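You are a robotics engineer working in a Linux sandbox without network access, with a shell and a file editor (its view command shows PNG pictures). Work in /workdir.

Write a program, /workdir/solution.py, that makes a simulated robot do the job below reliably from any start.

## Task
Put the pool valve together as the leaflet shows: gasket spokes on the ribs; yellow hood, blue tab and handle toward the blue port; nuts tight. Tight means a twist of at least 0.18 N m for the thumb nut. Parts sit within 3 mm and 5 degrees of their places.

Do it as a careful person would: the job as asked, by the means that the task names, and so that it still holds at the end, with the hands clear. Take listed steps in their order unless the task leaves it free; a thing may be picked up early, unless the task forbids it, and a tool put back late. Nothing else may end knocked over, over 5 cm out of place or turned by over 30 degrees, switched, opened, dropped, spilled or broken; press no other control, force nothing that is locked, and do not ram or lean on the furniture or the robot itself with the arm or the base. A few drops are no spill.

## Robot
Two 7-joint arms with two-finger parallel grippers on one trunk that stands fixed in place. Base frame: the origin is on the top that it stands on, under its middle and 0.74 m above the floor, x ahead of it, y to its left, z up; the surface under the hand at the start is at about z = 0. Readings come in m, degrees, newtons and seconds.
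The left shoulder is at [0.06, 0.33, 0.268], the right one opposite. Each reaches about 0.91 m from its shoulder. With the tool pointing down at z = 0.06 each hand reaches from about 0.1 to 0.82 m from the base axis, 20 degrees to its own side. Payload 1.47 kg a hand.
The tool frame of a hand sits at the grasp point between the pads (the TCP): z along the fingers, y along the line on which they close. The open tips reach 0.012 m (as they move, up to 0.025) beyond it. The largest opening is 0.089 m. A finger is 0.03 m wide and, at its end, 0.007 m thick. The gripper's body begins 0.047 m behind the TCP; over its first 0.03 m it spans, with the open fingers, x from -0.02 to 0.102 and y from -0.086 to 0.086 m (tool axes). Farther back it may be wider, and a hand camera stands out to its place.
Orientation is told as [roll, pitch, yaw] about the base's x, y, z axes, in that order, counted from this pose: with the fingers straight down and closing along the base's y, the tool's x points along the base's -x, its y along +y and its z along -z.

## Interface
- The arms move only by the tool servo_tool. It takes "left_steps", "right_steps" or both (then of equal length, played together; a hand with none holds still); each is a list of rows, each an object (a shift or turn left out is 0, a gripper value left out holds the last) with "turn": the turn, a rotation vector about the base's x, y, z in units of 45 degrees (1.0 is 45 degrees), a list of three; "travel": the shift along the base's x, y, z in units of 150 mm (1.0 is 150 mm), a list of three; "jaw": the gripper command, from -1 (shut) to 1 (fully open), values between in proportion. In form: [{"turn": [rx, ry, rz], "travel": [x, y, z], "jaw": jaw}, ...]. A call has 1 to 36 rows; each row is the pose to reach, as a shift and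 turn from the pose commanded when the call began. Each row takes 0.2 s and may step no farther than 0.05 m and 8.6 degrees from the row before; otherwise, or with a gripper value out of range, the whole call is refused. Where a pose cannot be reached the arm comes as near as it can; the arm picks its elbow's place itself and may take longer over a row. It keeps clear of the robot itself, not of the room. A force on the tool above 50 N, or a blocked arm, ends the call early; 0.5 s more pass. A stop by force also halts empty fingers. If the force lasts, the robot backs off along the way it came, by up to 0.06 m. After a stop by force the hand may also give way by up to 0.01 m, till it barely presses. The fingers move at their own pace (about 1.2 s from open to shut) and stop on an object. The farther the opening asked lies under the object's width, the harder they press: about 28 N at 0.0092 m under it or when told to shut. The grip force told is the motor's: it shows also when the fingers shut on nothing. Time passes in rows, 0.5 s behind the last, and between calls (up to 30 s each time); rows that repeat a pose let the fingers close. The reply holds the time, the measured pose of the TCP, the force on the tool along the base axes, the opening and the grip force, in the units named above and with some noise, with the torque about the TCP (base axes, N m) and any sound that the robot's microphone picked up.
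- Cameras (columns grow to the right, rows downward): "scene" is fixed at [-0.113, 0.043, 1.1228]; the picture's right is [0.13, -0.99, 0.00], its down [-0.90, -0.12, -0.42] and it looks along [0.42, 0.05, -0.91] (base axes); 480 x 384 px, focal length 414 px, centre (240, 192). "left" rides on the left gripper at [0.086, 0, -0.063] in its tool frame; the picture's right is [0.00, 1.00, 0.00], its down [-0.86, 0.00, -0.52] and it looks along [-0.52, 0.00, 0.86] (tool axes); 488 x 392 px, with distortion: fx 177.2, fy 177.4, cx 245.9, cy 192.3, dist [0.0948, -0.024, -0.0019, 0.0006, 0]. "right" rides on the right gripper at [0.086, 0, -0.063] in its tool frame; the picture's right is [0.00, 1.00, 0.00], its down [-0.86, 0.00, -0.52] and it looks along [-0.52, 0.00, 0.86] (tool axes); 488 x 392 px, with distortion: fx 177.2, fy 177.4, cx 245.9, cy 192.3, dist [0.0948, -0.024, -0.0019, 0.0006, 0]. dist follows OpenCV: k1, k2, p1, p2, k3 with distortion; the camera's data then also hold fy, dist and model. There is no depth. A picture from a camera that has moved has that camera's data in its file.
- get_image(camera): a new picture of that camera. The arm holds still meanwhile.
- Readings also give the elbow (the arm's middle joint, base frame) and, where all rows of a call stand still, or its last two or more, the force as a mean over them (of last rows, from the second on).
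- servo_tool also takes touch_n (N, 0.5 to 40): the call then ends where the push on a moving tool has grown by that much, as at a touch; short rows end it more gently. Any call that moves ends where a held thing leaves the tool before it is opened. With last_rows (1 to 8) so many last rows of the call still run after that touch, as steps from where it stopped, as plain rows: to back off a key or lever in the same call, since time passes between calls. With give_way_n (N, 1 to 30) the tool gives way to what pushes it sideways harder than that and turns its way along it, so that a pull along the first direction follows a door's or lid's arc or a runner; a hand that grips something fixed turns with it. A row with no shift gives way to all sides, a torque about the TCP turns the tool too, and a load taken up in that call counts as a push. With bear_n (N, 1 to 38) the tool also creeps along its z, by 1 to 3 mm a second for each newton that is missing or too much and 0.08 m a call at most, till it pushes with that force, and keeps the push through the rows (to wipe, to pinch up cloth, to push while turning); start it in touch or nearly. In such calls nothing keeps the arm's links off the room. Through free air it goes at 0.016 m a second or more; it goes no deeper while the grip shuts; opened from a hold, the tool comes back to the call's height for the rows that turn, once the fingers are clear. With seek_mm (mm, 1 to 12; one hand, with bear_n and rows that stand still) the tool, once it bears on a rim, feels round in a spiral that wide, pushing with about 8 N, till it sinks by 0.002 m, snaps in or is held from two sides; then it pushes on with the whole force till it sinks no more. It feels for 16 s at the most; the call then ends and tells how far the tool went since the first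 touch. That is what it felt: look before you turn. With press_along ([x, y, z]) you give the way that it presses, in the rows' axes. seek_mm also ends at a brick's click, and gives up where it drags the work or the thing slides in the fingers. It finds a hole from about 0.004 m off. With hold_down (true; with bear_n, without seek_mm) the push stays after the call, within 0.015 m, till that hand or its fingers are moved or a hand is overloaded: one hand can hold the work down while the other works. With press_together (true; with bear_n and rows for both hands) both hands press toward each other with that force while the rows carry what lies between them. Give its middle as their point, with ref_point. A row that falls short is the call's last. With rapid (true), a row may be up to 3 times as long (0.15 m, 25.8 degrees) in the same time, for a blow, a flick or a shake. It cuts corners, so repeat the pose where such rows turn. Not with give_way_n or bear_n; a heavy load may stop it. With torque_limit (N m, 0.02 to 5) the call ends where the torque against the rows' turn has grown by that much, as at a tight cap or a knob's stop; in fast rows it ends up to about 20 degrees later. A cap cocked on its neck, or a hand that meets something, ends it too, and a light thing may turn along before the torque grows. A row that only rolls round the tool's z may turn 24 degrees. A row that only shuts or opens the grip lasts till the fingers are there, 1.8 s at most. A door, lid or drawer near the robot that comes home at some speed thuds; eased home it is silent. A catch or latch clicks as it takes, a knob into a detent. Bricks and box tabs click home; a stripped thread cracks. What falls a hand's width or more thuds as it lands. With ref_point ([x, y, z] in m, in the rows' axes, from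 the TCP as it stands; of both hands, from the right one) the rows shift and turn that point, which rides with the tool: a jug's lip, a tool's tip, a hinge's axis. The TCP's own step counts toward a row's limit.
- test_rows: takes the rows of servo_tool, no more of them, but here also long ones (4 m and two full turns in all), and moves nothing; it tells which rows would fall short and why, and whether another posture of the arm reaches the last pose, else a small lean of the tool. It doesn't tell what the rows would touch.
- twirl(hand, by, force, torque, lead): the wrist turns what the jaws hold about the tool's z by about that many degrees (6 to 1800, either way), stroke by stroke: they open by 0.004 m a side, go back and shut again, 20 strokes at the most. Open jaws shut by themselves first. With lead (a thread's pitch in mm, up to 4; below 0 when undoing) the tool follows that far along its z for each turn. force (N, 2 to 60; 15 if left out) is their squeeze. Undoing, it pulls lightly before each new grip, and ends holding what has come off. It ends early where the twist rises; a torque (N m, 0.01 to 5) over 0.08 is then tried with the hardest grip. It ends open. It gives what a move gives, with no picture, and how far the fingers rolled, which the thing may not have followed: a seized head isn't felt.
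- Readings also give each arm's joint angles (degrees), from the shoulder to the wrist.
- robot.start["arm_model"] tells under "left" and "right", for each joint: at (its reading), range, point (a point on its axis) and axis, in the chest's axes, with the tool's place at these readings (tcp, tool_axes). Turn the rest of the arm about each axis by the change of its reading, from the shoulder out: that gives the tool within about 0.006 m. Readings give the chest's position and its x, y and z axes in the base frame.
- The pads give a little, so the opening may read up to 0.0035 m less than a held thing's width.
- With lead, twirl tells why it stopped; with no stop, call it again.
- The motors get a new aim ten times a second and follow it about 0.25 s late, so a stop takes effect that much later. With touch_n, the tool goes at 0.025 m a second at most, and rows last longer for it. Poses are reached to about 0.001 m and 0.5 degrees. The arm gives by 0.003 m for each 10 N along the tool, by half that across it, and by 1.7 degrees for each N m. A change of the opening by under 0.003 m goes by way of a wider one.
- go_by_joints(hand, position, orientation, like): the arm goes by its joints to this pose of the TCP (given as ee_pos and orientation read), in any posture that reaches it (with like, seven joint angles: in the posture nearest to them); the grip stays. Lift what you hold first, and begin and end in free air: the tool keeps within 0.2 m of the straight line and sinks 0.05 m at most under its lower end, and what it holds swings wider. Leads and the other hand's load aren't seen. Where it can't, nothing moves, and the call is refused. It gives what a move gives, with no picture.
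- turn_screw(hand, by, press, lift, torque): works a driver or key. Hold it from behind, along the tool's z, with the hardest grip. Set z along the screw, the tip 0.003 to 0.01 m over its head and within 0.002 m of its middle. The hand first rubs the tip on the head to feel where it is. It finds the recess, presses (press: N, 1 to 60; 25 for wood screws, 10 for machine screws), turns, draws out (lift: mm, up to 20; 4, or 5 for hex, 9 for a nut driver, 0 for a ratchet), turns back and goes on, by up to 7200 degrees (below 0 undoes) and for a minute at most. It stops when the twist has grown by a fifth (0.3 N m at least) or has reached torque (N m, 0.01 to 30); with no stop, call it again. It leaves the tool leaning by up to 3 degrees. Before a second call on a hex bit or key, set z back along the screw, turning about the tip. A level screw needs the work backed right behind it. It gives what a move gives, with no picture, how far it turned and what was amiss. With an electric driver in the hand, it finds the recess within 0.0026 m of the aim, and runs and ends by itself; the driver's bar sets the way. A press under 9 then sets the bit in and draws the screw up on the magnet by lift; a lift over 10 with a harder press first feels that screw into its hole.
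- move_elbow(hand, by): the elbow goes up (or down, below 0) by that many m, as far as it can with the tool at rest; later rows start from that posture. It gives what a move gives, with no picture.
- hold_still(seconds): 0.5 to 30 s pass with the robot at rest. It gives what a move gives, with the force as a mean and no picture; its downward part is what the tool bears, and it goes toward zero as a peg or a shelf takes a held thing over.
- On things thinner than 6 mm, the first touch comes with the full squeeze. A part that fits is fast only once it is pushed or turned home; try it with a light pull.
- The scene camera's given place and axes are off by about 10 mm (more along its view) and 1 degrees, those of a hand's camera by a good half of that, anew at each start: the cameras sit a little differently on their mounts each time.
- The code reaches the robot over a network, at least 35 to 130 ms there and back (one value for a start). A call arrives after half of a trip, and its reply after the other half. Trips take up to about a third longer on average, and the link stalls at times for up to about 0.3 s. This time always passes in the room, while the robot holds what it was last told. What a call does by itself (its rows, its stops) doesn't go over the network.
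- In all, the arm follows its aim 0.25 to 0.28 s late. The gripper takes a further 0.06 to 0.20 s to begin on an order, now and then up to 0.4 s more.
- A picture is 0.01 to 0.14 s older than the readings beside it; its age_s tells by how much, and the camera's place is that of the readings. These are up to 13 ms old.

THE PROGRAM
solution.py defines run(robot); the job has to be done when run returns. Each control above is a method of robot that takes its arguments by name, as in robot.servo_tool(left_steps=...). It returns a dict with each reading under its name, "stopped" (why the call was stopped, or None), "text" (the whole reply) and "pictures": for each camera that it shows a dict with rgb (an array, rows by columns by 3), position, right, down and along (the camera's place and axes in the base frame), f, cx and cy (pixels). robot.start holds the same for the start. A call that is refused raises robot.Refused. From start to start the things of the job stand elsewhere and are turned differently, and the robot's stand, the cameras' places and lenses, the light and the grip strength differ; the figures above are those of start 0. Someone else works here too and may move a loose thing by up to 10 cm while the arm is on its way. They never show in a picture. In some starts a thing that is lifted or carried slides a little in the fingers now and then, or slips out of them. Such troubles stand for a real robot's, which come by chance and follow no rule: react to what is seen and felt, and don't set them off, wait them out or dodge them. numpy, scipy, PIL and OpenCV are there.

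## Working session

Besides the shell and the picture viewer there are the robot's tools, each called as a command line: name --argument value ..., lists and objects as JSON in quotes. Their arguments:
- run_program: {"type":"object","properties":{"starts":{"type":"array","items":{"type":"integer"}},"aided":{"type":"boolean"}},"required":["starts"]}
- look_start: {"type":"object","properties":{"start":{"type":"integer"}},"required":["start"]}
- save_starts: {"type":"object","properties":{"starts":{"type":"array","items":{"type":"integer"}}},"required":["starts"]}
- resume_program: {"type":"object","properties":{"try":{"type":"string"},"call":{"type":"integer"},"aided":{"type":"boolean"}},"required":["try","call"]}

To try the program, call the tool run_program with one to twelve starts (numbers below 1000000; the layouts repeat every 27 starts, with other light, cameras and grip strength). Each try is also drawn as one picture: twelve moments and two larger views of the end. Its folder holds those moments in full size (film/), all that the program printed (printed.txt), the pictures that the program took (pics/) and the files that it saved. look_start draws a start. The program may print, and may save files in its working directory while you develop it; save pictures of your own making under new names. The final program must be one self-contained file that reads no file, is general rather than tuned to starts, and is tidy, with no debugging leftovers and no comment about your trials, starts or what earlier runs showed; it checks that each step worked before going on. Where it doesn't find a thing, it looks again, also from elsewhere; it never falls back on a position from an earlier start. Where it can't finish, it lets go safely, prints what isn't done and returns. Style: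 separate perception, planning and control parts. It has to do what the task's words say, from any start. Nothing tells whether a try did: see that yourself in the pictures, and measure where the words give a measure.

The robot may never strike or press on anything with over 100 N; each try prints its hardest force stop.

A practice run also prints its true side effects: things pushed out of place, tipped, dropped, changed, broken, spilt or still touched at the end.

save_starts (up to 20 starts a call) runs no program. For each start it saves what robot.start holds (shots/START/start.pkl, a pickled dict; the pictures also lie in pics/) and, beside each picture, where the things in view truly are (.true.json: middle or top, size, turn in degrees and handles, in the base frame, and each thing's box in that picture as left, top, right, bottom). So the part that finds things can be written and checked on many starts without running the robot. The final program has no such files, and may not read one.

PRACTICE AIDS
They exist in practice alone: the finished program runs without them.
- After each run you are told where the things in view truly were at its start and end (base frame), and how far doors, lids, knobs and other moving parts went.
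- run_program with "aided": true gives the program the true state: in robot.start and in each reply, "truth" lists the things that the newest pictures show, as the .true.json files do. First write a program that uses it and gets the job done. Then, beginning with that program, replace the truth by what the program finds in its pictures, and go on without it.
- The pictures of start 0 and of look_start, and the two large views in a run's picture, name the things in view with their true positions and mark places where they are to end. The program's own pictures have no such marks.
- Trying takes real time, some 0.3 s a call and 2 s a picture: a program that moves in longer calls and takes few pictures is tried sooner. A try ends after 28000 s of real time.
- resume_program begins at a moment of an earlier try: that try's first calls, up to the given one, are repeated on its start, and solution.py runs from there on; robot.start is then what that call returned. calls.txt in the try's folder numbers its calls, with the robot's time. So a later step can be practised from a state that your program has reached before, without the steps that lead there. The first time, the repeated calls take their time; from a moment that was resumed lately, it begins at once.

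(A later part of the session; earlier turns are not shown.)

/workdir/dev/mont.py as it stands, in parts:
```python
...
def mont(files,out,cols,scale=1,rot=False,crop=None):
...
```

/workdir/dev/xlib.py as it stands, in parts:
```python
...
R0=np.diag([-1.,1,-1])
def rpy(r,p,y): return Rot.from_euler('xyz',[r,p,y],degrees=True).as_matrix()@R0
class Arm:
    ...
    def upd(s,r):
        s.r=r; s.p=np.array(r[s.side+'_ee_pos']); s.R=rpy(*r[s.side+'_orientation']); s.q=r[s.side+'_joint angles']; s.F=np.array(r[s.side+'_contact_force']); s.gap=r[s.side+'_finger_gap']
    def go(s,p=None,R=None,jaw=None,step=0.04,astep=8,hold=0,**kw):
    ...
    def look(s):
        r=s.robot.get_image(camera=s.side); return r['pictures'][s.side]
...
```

View /tmp/a.png

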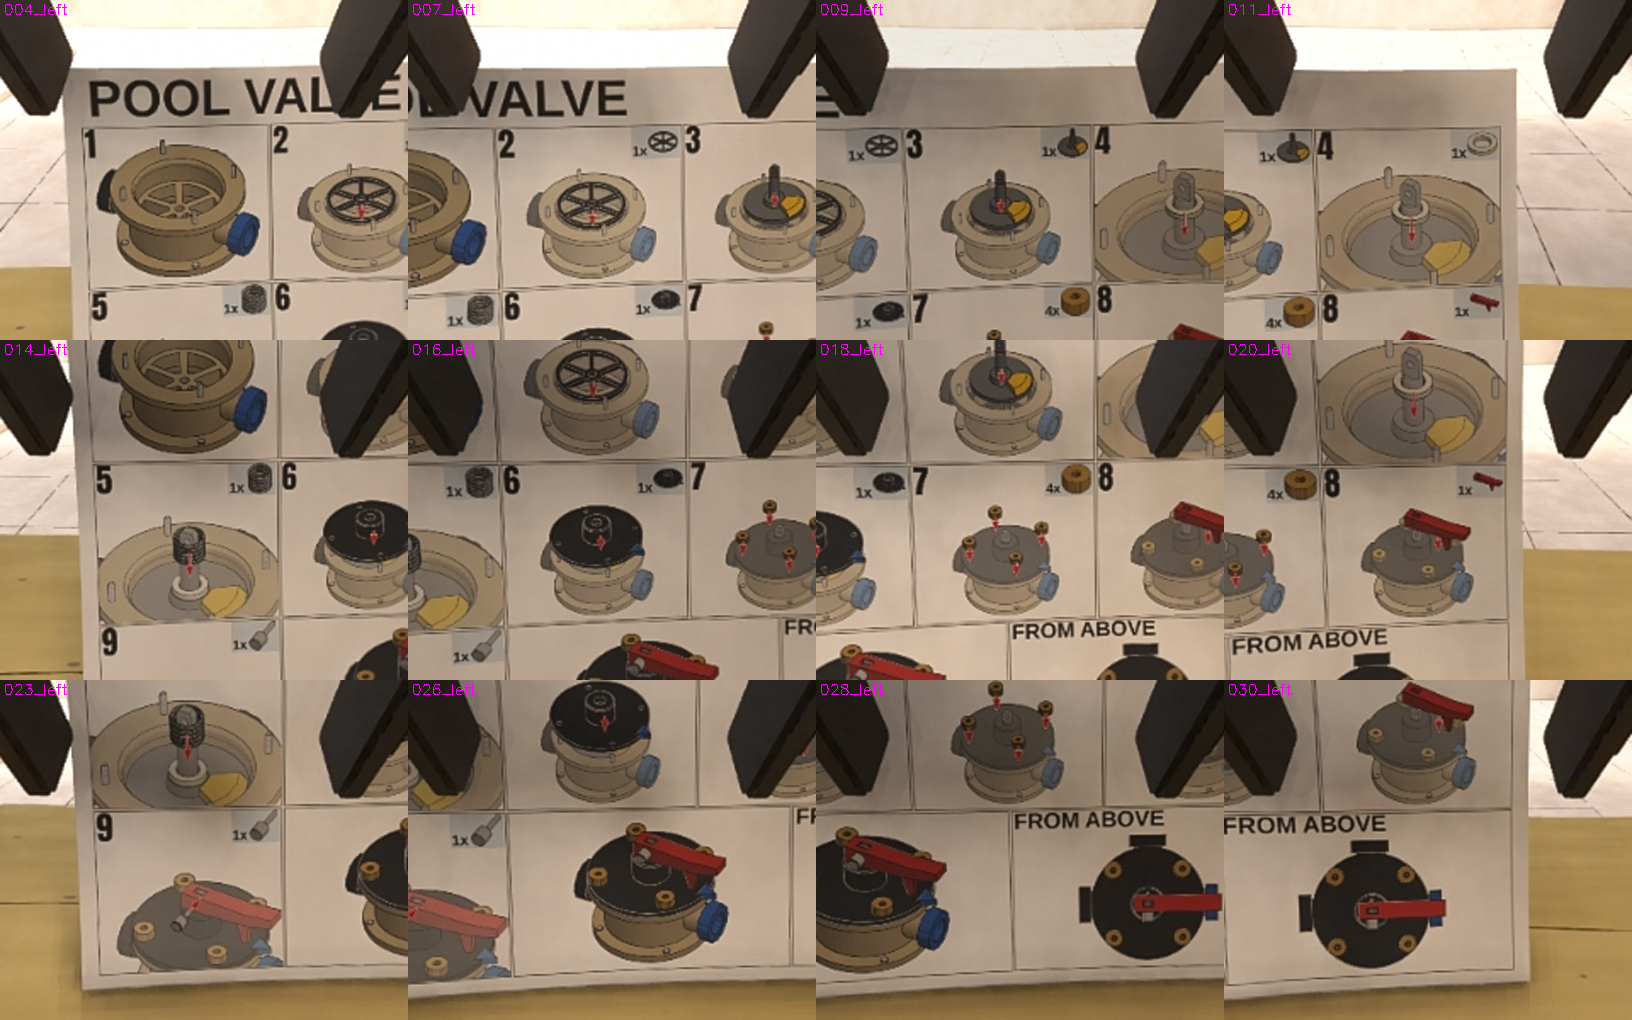

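View /tmp/b.png

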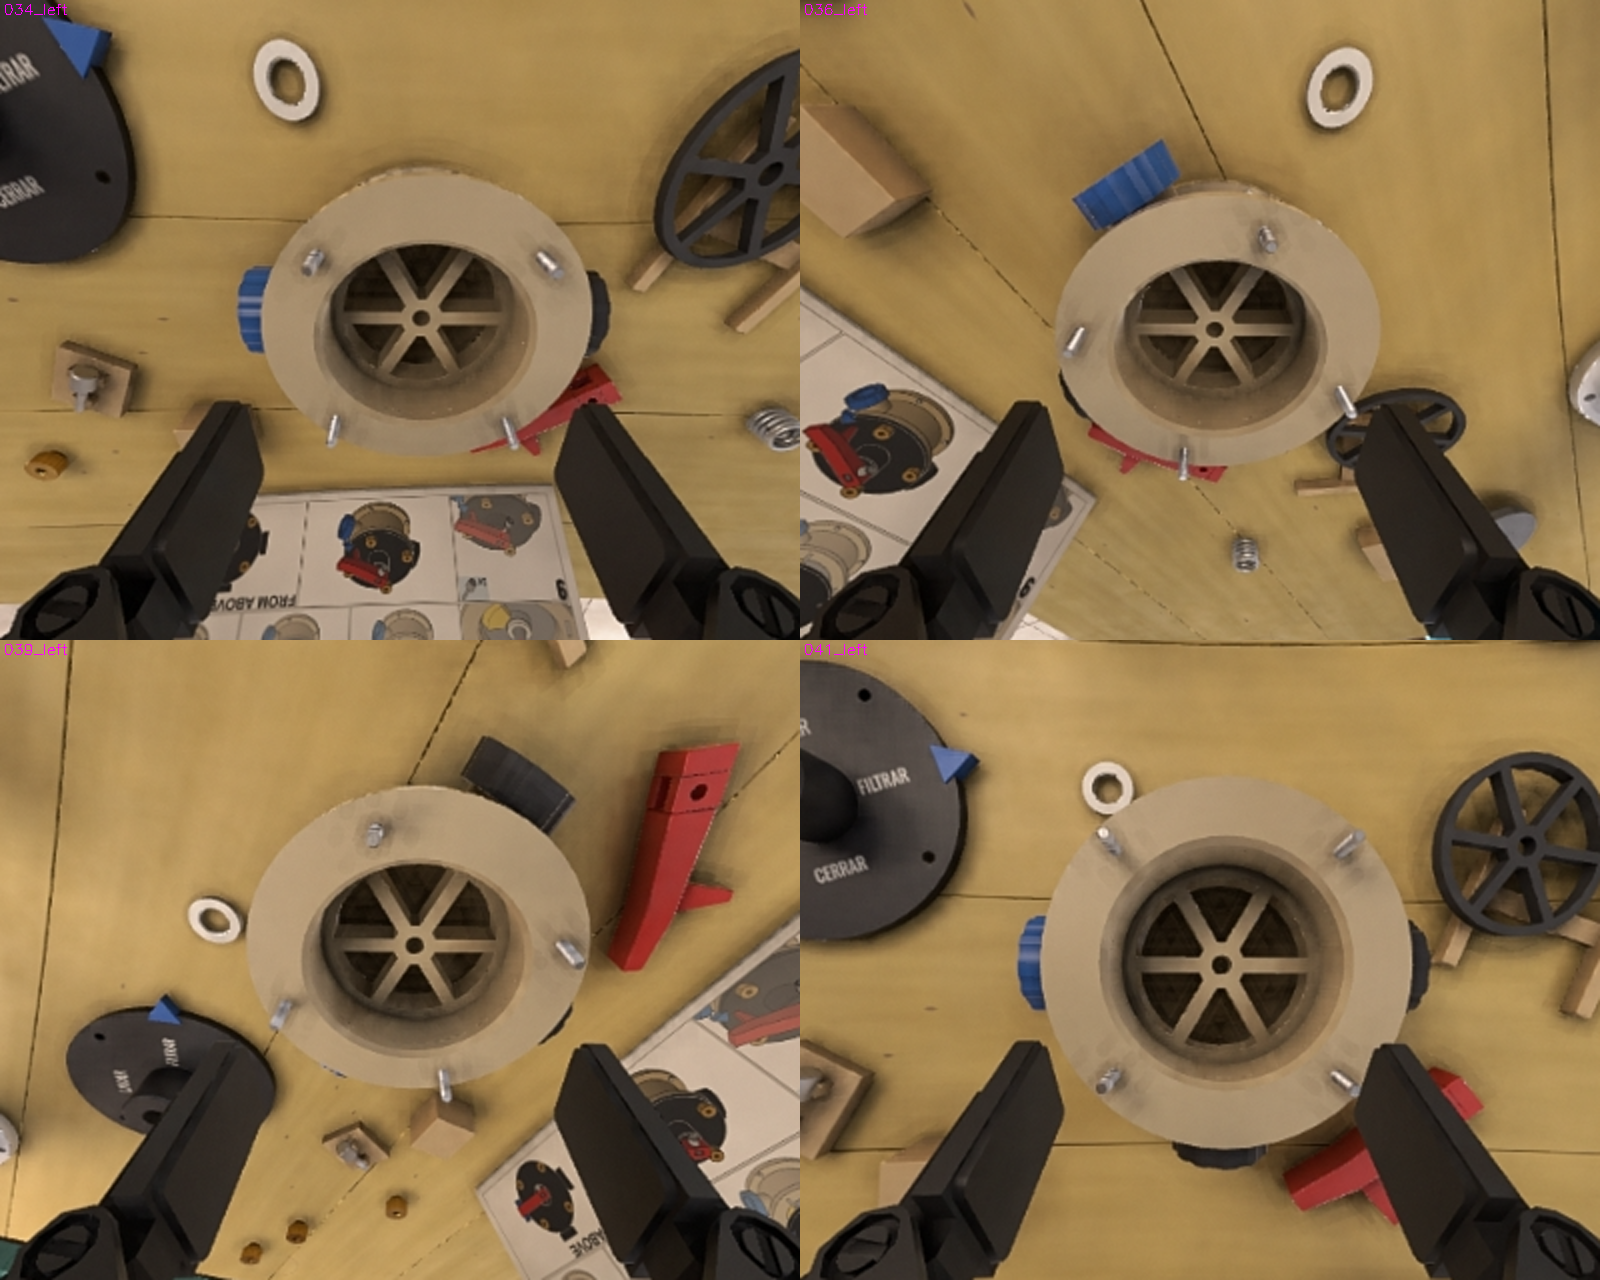

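```bash
cd /workdir && cat > dev/kin.py <<'EOF'
class Kin:
    def __init__(s,m):
        s.at=np.array(m['at']); s.pt=np.array(m['point'])+[0,0,0.268]; s.ax=np.array(m['axis']); s.ax/=np.linalg.norm(s.ax,axis=1)[:,None]
        s.tcp=np.array(m['tcp'])+[0,0,0.268]; s.R=np.array(m['tool_axes']).T; s.rng=np.array(m['range'])
    def fk(s,q):
        R=np.eye(3); t=np.zeros(3); P=[];A=[]
        for i in range(7):
            P.append(R@s.pt[i]+t); A.append(R@s.ax[i])
            Ri=Rot.from_rotvec(s.ax[i]*np.radians(q[i]-s.at[i])).as_matrix()
            t=t+R@(s.pt[i]-Ri@s.pt[i]); R=R@Ri
        return R@s.tcp+t,R@s.R,np.array(P),np.array(A)
    def ik(s,p,R,q0,w3=0.3):
        q=np.array(q0,float)
        for it in range(80):
            t,Rc,P,A=s.fk(q)
            e=np.r_[p-t,0.2*Rot.from_matrix(R@Rc.T).as_rotvec()]
            J=np.vstack([np.cross(A,t-P).T,0.2*A.T])
            Jp=J.T@np.linalg.inv(J@J.T+1e-5*np.eye(6))
            g=np.zeros(7); g[2]=-np.radians(q[2])*w3
            dq=np.degrees(Jp@e+(np.eye(7)-Jp@J)@g)
            dq*=min(1,20/np.abs(dq).max())
            q=q+dq; q[6]=(q[6]+180)%360-180; q=np.clip(q,s.rng[:,0]+2,s.rng[:,1]-2)
            if np.abs(dq).max()<0.05: break
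        return q,np.linalg.norm(e)
def jgo(a,p,R):
    k=Kin(a.robot.start['arm_model'][a.side]); p=np.array(p,float)
    sg=-1 if a.side=='left' else 1
    h=np.degrees(np.arctan2(p[1]+0.33*sg,p[0]-0.06))
    q,e=k.ik(p,R,[sg*h,0,0,110,0,70,0])
    o=Rot.from_matrix(R@R0).as_euler('xyz',degrees=True)
    try:
        r=a.robot.go_by_joints(hand=a.side,position=list(p),orientation=list(o),like=list(q))
    except a.robot.Refused as ex:
        print('REF',p,o,q.round(),e,ex); return False
    a.upd(r); a.cp=p; a.cR=R
    print('jgo',p.round(3),o.round(),q.round(),round(e,4),'->',a.q,(a.p-p).round(4),r['clock'],r['stopped'])
    return True
def campose(target,dist,az,el):
    R=rpy(0,el-58.8,az)
    cam=np.array(target)-dist*(R@np.array([-0.518,0,0.855]))
    return cam-R@np.array([0.086,0,-0.063]),R
EOF
cat dev/xlib.py dev/kin.py > solution.py; cat >> solution.py <<'EOF'
def view(a,t,d,az,el):
    p,R=campose(t,d,az,el)
    a.go([a.cp[0],a.cp[1],max(a.cp[2],0.2)])
    if jgo(a,[p[0],p[1],max(0.2,p[2])],R):
        a.go(p,step=0.03,hold=1); a.look()
def run(robot):
    L=Arm(robot,'left'); Rr=Arm(robot,'right')
    T={}
    for t in robot.start['truth']: T[t['name']]=t['centre']
    print(T)
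    t0=time.time()
    jgo(L,[0.3,0.45,0.3],rpy(0,0,90))
    for az in (40,130,220,310): view(L,np.array(T['valve rotor'])+[0,0,0.03],0.17,az,58)
    for az in (60,160,260): view(L,T['spoked gasket'],0.15,az,62)
    for az in (60,180): view(L,T['valve spring'],0.135,az,58)
    for az in (60,180): view(L,T['thrust washer'],0.135,az,58)
    B=[0.34,0.1,0.08]
    for az,el in ((30,58),(120,58),(210,58),(300,58),(270,40),(90,85)): view(L,B,0.17,az,el)
    L.go([L.cp[0],L.cp[1],0.3]); jgo(L,[0.3,0.4,0.3],rpy(0,0,90))
    print(time.time()-t0)
    jgo(Rr,[0.3,-0.3,0.3],rpy(0,0,-90))
    for az,el in ((-60,58),(-150,58),(-240,58),(-90,85)): view(Rr,np.array(T['valve cover'])+[0,0,0.01],0.17,az,el)
    for az,el in ((-30,58),(-120,58),(-210,58),(-300,58),(-90,85)): view(Rr,T['valve handle'],0.15,az,el)
    for az,el in ((-30,58),(-120,58),(-210,58),(-300,58)): view(Rr,T['handle pin'],0.135,az,el)
    for az,el in ((-60,58),(-180,58)): view(Rr,T['thumb nut'],0.135,az,el)
    for az,el in ((-60,58),(-180,58),(-280,50)): view(Rr,B,0.17,az,el)
    print(time.time()-t0)
    Rr.go([Rr.cp[0],Rr.cp[1],0.3]); jgo(Rr,[0.36,-0.1,0.3],rpy(0,0,-90))
    jgo(L,[0.36,0.3,0.3],rpy(0,0,0)); 
    p,R=campose([0.36,-0.1,0.33],0.26,-90,5)
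    jgo(L,p,R); L.look()
    for yaw in (-180,-135):
        Rr.go(R=rpy(0,0,yaw),hold=1); L.look()
    Rr.go(R=rpy(0,0,-90))
    for j in (0.5,0,-0.5,-1):
        Rr.go(jaw=j,hold=4); print(j,Rr.gap,Rr.r['right_gripper_force']); L.look(); Rr.look()
    Rr.go(R=rpy(0,0,-180),hold=1); L.look()
    print(time.time()-t0)
EOF
python3 -c "
import sys,glob;sys.path.append('dev');from mont import *
mont(['shots/%d/pics/000_%s.png'%(i,s) for i in (2,16,24) for s in ('left','right')],'/tmp/a.png',3)"
```

```text
(no output)
```

run_program --starts '[16]' --aided true

```text
start 16: the program ran to its end; ended at 236 s after 166 calls; force stops 0; side effects: none; picture: runs/005_start16/film.png
truly, at the start (base frame, m): spoked gasket middle [0.473, 0.28, 0.004], turned 88.0 degrees; valve rotor middle [0.343, 0.556, 0.052], turned 110.0 degrees; thrust washer middle [0.484, 0.116, 0.003], turned -38.0 degrees; valve spring middle [0.537, 0.434, 0.012], turned 43.0 degrees; valve cover middle [0.31, -0.089, 0.021], turned 67.0 degrees; valve handle middle [0.486, -0.063, 0.03], turned -76.0 degrees; handle pin middle [0.442, -0.265, 0.018], turned -71.0 degrees; thumb nut middle [0.26, -0.451, 0.009], turned -18.0 degrees; thumb nut middle [0.359, -0.381, 0.009], turned 111.0 degrees; thumb nut middle [0.644, -0.156, 0.009], turned 166.0 degrees; thumb nut middle [0.218, -0.295, 0.009], turned -117.0 degrees; pin holder middle [0.442, -0.265, 0.009], turned -71.0 degrees; handle rest middle [0.476, -0.019, 0.017], turned -76.0 degrees; leaflet middle [0.665, 0.108, 0.133], turned -85.0 degrees; gasket rest middle [0.34, 0.31, 0.006], turned -90.0 degrees
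truly, at the end (base frame, m): spoked gasket middle [0.487, 0.216, 0.004], turned 88.0 degrees; valve rotor middle [0.343, 0.556, 0.052], turned 110.0 degrees; thrust washer middle [0.484, 0.116, 0.003], turned -38.0 degrees; valve spring middle [0.537, 0.434, 0.012], turned 43.0 degrees; valve cover middle [0.31, -0.089, 0.021], turned 67.0 degrees; valve handle middle [0.486, -0.063, 0.03], turned -76.0 degrees; handle pin middle [0.442, -0.265, 0.018], turned -71.0 degrees; thumb nut middle [0.26, -0.451, 0.009], turned -18.0 degrees; thumb nut middle [0.359, -0.381, 0.009], turned 111.0 degrees; thumb nut middle [0.644, -0.156, 0.009], turned 166.0 degrees; thumb nut middle [0.218, -0.295, 0.009], turned -117.0 degrees; handle rest middle [0.476, -0.019, 0.017], turned -76.0 degrees; pin holder middle [0.442, -0.265, 0.009], turned -71.0 degrees; leaflet middle [0.665, 0.108, 0.133], turned -85.0 degrees
-4.5, 112.6, 1.4, 60.3, 61.9] [ 0.0002 -0.0001 -0.0005] 137.3 None
jgo [ 0.49  -0.057  0.2  ] [ 0. -1. 60.] [ 33.   8.  -0. 112.   0.  59. 152.] 0.0 -> [36.1, 8.6, -3.9, 111.5, 1.2, 59.3, 151.6] [ 0.0002  0.0005 -0.0004] 142.8 None
jgo [ 0.486 -0.099  0.2  ] [  0.  26. -90.] [ 20.  -1.  -0. 127.  33.  50. -91.] 0.0 -> [15.7, -0.5, 3.6, 126.6, 33.3, 50.0, -91.5] [ 0.0001  0.0001 -0.0002] 151.1 None
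jgo [ 0.455 -0.273  0.2  ] [ -0.  -1. -30.] [   9.  -12.   -0.  135.   -1.   57. -141.] 0.0 -> [10.1, -11.9, -1.7, 134.6, -0.7, 56.7, -141.1] [ 0.0004 -0.0006 -0.0004] 155.7 None
jgo [ 0.434 -0.278  0.2  ] [   0.   -1. -120.] [  9. -15.  -0. 138.  -1.  58. -51.] 0.0 -> [8.2, -15.5, 0.0, 137.7, -0.9, 58.2, -51.4] [-0.     -0.0004 -0.0002] 161.6 None
jgo [ 0.429 -0.257  0.2  ] [ -0.  -1. 150.] [ 11. -16.   0. 138.   1.  58.  40.] 0.0 -> [10.0, -15.8, 0.8, 138.0, 0.7, 58.2, 40.5] [ 0.0003 -0.0004 -0.0006] 167.3 None
jgo [ 0.45  -0.252  0.2  ] [ 0. -1. 60.] [ 11. -12.   0. 135.   1.  57. 131.] 0.0 -> [9.2, -12.2, 1.8, 134.9, 1.1, 56.8, 130.3] [-0.0002  0.0004 -0.0005] 173.1 None
jgo [ 0.226 -0.308  0.2  ] [  0.  -1. -60.] [   9.  -71.   -1.  168.   -1.   82. -111.] 0.0 -> [9.3, -70.9, -0.5, 168.3, -1.3, 82.2, -110.8] [ 0.0006 -0.0001  0.    ] 181.8 None
REF [ 0.20266353 -0.295       0.2       ] [   0.    -0.8 -180. ] [ 13. -76.   1. 169.   1.  88.  13.] 2.1735231086230076e-07 it found no way there; nothing moved
jgo [0.338 0.103 0.2  ] [  0.  -1. -60.] [ 57.  10.   0. 109.  -1.  61. -62.] 0.0 -> [59.1, 10.1, -1.5, 109.2, -0.8, 60.9, -62.0] [0. 0. 0.] 189.9 None
jgo [0.343 0.1   0.2  ] [   0.   -1. -180.] [ 57.  10.  -0. 109.   1.  61.  56.] 0.0 -> [58.6, 10.2, -2.4, 109.1, 1.1, 61.0, 55.7] [ 0.0003 -0.0002 -0.0002] 195.0 None
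jgo [0.337 0.086 0.2  ] [-0. -9. 80.] [ 55.   2.  -0. 122.   5.  48. 152.] 0.0 -> [59.9, 2.0, -4.9, 121.7, 4.9, 48.5, 152.1] [ 0.0002 -0.0001  0.    ] 200.5 None
233.12974858283997
jgo [ 0.36 -0.1   0.3 ] [  0.   0. -90.] [ 38. -20.  -0. 125.  -0.  75. -52.] 0.0 -> [39.1, -19.7, -1.4, 124.9, -0.4, 74.6, -52.0] [0.0003 0.0003 0.0003] 208.7 None
jgo [0.36 0.3  0.3 ] [0. 0. 0.] [   7.  -35.   -1.  136.   -1.   79. -173.] 0.002 -> [9.5, -35.0, -2.9, 136.3, -1.7, 78.9, -172.7] [ 0.0003 -0.0001  0.0001] 210.9 None
jgo [0.36  0.057 0.385] [ -0. -54. -90.] [ 19. -33.  -0. 137.  56.  67.  89.] 0.0 -> [18.6, -32.7, -0.1, 137.2, 56.2, 66.8, 88.8] [ 0.     -0.0004 -0.    ] 216.8 None
0.5 0.0668 0.1
0 0.0442 0.1
-0.5 0.022 0.0
-1 0.0 22.8
273.88070821762085
```

```bash
cd /workdir; grep -c jgo runs/005_start16/printed.txt; grep REF runs/005_start16/printed.txt; python3 -c "
import sys,glob;sys.path.append('dev');from mont import *
f=sorted(glob.glob('runs/005_start16/pics/*.png'))[3:]
print(len(f),[x.split('/')[-1][:-4] for x in f])
mont(f[:12],'/tmp/a.png',4,1.9,True,(140,96,352,296))
mont(f[17:35],'/tmp/b.png',5,1.7,True,(140,96,352,296))
"
```

```text
40
REF [ 0.20266353 -0.295       0.2       ] [   0.    -0.8 -180. ] [ 13. -76.   1. 169.   1.  88.  13.] 2.1735231086230076e-07 it found no way there; nothing moved
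46 ['006_left', '010_left', '015_left', '020_left', '025_left', '030_left', '035_left', '040_left', '045_left', '050_left', '055_left', '060_left', '065_left', '069_left', '074_left', '079_left', '084_left', '092_right', '097_right', '102_right', '107_right', '111_right', '116_right', '121_right', '125_right', '130_right', '135_right', '140_right', '144_right', '149_right', '154_right', '160_right', '165_right', '169_right', '175_left', '178_left', '180_left', '183_left', '184_right', '186_left', '187_right', '189_left', '190_right', '193_left', '194_right', '196_left']
```

View /tmp/a.png

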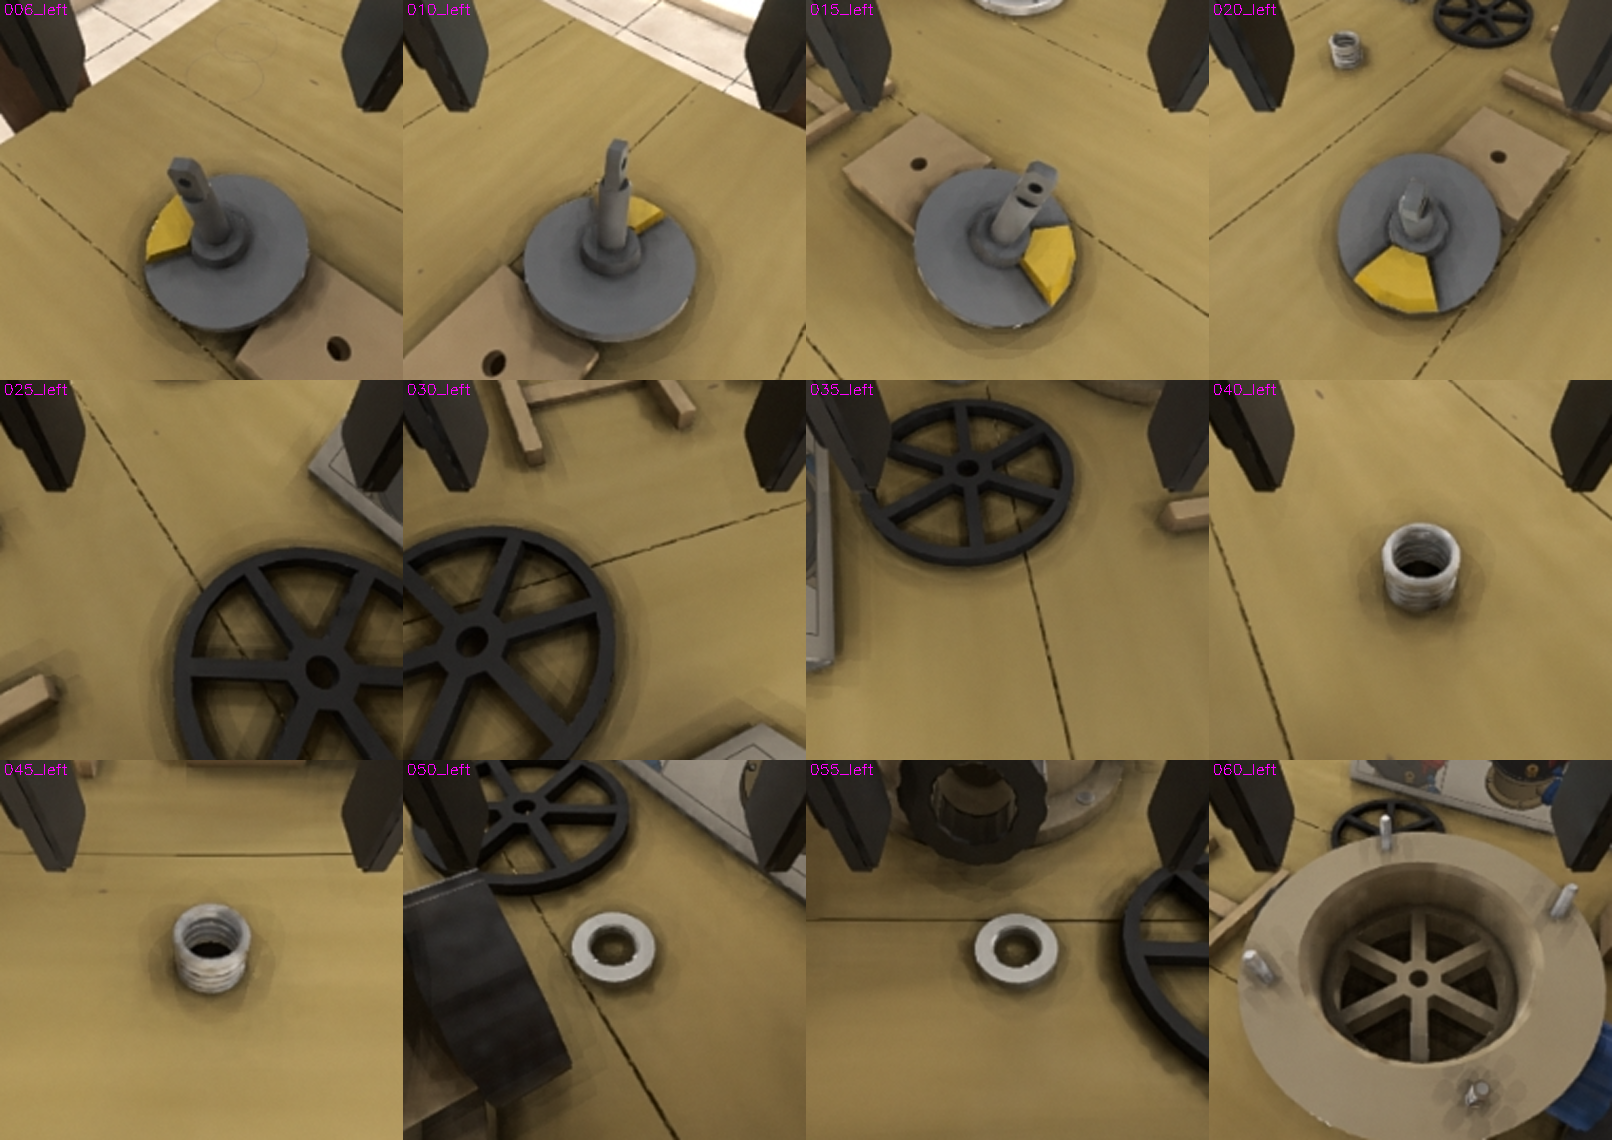

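View /tmp/b.png

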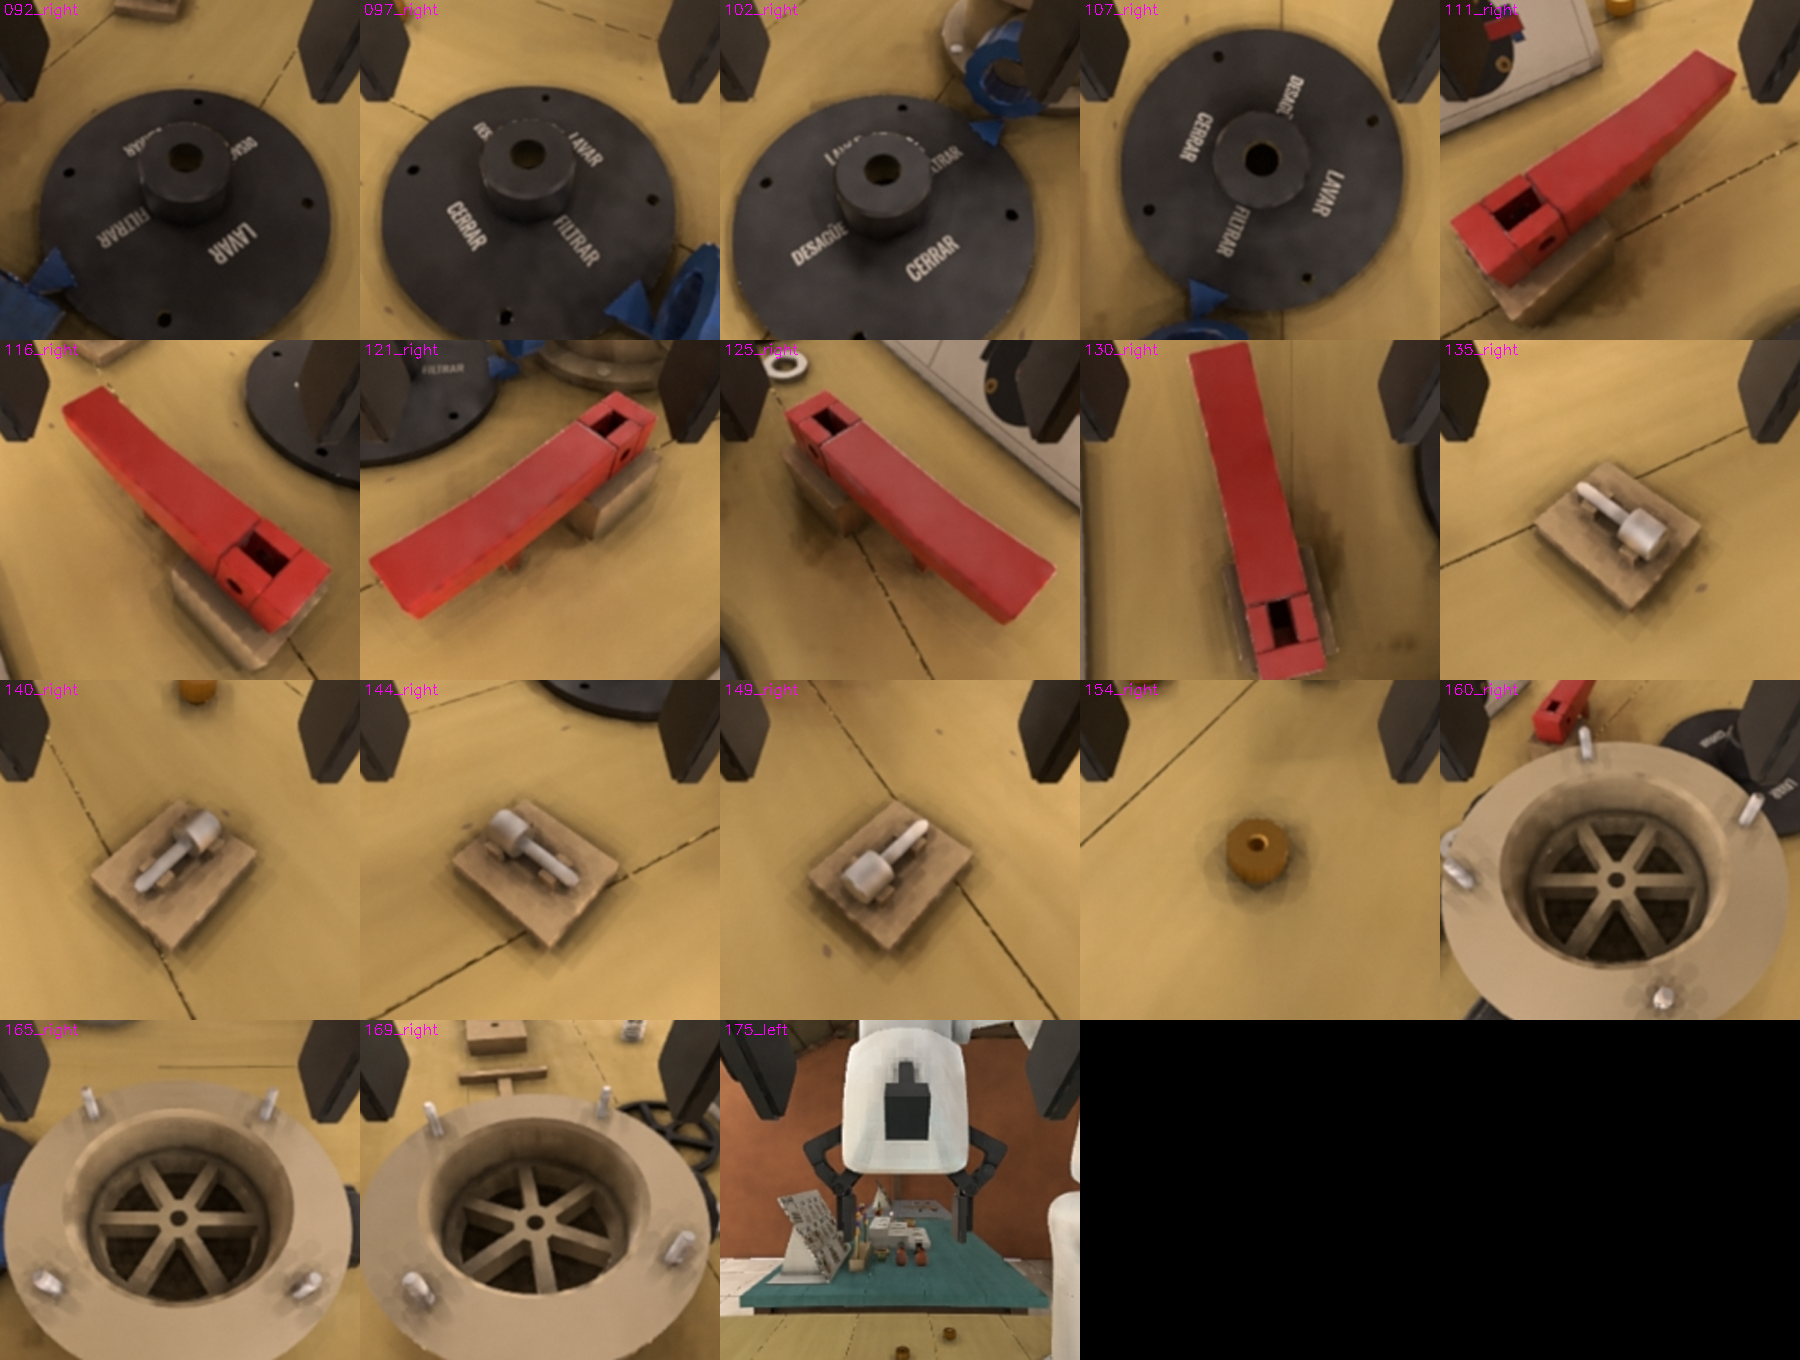

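```bash
cd /workdir; cat > dev/ba.py <<'EOF'
import cv2,json,glob,sys,numpy as np
from scipy.optimize import least_squares
from scipy.spatial.transform import Rotation as Rot
def load(f):
    d=json.load(open(f[:-4]+'.json')); d['rgb']=cv2.imread(f)[:,:,::-1].copy(); return d
def KD(d): return np.array([[d['f'],0,d['cx']],[0,d['fy'],d['cy']],[0,0,1]]),np.array(d['dist'],float)
if __name__=='__main__':
    run,side=sys.argv[1:3]
    fs=sorted(glob.glob(f'{run}/pics/*{side}.png'))[:int(sys.argv[3])]
    V=[load(f) for f in fs]; sift=cv2.SIFT_create(contrastThreshold=0.015)
    F=[]
    for d in V:
        K,D=KD(d); g=cv2.cvtColor(d['rgb'],cv2.COLOR_RGB2GRAY); g=cv2.resize(g,None,fx=2,fy=2,interpolation=cv2.INTER_CUBIC)
        m=np.ones_like(g); m[2*215:]=0
        k,de=sift.detectAndCompute(g,m); uv=np.array([x.pt for x in k])/2-0.25-0.125
        d['R']=np.array([d['right'],d['down'],d['along']]).T; d['p']=np.array(d['position']); F.append((uv,de))
    bf=cv2.BFMatcher(); P=[]
    for i in range(len(V)):
        for j in range(i):
            if np.linalg.norm(V[i]['p']-V[j]['p'])<0.03: continue
            for a,b in bf.knnMatch(F[i][1],F[j][1],k=2):
                if a.distance<0.7*b.distance: P.append((i,j,*F[i][0][a.queryIdx],*F[j][0][a.trainIdx]))
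    P=np.array(P); I=P[:,0].astype(int); J=P[:,1].astype(int)
    Rs=np.array([d['R'] for d in V]); ps=np.array([d['p'] for d in V])
    def res(x,sel):
        K,D=KD(V[0]); K[0,0]*=1+x[6];K[1,1]*=1+x[6]; K[0,2]+=x[7]; K[1,2]+=x[8]; D[0]+=x[9]
        dR=Rot.from_rotvec(x[3:6]).as_matrix(); R=Rs@dR; p=ps+Rs@x[:3]
        def ray(uv,i):
            n=cv2.undistortPointsIter(uv.reshape(-1,1,2).copy(),K,D,None,None,(3,30,1e-9)).reshape(-1,2); r=np.c_[n,np.ones(len(n))]; r=np.einsum('nij,nj->ni',R[i],r); return r/np.linalg.norm(r,axis=1)[:,None]
        a=ray(P[sel,2:4],I[sel]); b=ray(P[sel,4:6],J[sel]); t=p[J[sel]]-p[I[sel]]; t/=np.linalg.norm(t,axis=1)[:,None]
        e=(np.cross(a,b)*t).sum(1)
        return 177*e/np.sqrt((np.cross(a,t)**2).sum(1)+(np.cross(b,t)**2).sum(1))
    for n in (6,10):
        x=np.zeros(10); sel=np.abs(res(x,slice(None)))<8
        for th in (3,1.5,1):
            s=least_squares(lambda y:res(np.r_[y,np.zeros(10-n)],sel),x[:n],loss='cauchy',f_scale=th/3,x_scale='jac'); x[:n]=s.x
            sel=np.abs(res(x,slice(None)))<th
        r=res(x,sel); sd=np.sqrt(np.diag(np.linalg.inv(s.jac.T@s.jac)))*r.std()
        print(n,len(P),sel.sum(),'rms',r.std().round(3),'t',(x[:3]*1e3).round(2),'rot',np.degrees(x[3:6]).round(3),x[6:].round(4),'sd',(sd[:3]*1e3).round(2),np.degrees(sd[3:6]).round(3),sd[6:].round(4))
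EOF
python3 dev/ba.py runs/004_start0 left 20; python3 dev/ba.py runs/005_start16 left 18;python3 dev/ba.py runs/005_start16 right 18; python3 -c "
import sys,glob;sys.path.append('dev');from mont import *
f=['runs/005_start16/pics/%s.png'%x for x in ('175_left','178_left','183_left','186_left','189_left','193_left','196_left')]
mont(f,'/tmp/a.png',4,3,True,(170,130,320,300))
f=['runs/005_start16/pics/%s.png'%x for x in ('169_right','184_right','187_right','190_right','194_right')]
mont(f,'/tmp/b.png',3,1.2,False,(0,170,488,392))
"
```

```text
6 18868 13167 rms 0.35 t [-2.41  3.63  3.49] rot [-0.325  0.41  -0.325] [0. 0. 0. 0.] sd [0.16 0.24 0.17] [0.013 0.012 0.005] []
10 18868 13178 rms 0.346 t [-2.74  4.01  2.66] rot [-0.404  0.358 -0.339] [ 0.0037 -0.4475  0.4652 -0.0021] sd [0.17 0.25 0.29] [0.019 0.013 0.005] [0.001  0.0695 0.0832 0.0003]
6 1996 226 rms 0.396 t [ 3.49 -4.67 -6.56] rot [-0.731  0.307 -0.183] [0. 0. 0. 0.] sd [0.15 0.4  0.47] [0.083 0.04  0.055] []
10 1996 228 rms 0.387 t [ 3.4  -4.58 -7.52] rot [-0.608  0.241 -0.197] [ 6.500e-03 -3.576e-01 -2.718e-01 -3.000e-04] sd [0.19 0.42 0.7 ] [0.149 0.051 0.054] [0.003  0.2278 0.5594 0.0022]
6 1479 347 rms 0.308 t [-2.56  1.55  2.49] rot [ 0.816  0.151 -0.29 ] [0. 0. 0. 0.] sd [0.11 0.12 0.2 ] [0.033 0.033 0.027] []
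10 1479 342 rms 0.265 t [-2.72  1.26  3.29] rot [ 1.01   0.069 -0.305] [-0.0049 -0.6234 -0.9444  0.0031] sd [0.13 0.17 0.4 ] [0.107 0.036 0.025] [0.0024 0.1017 0.4432 0.0022]
```

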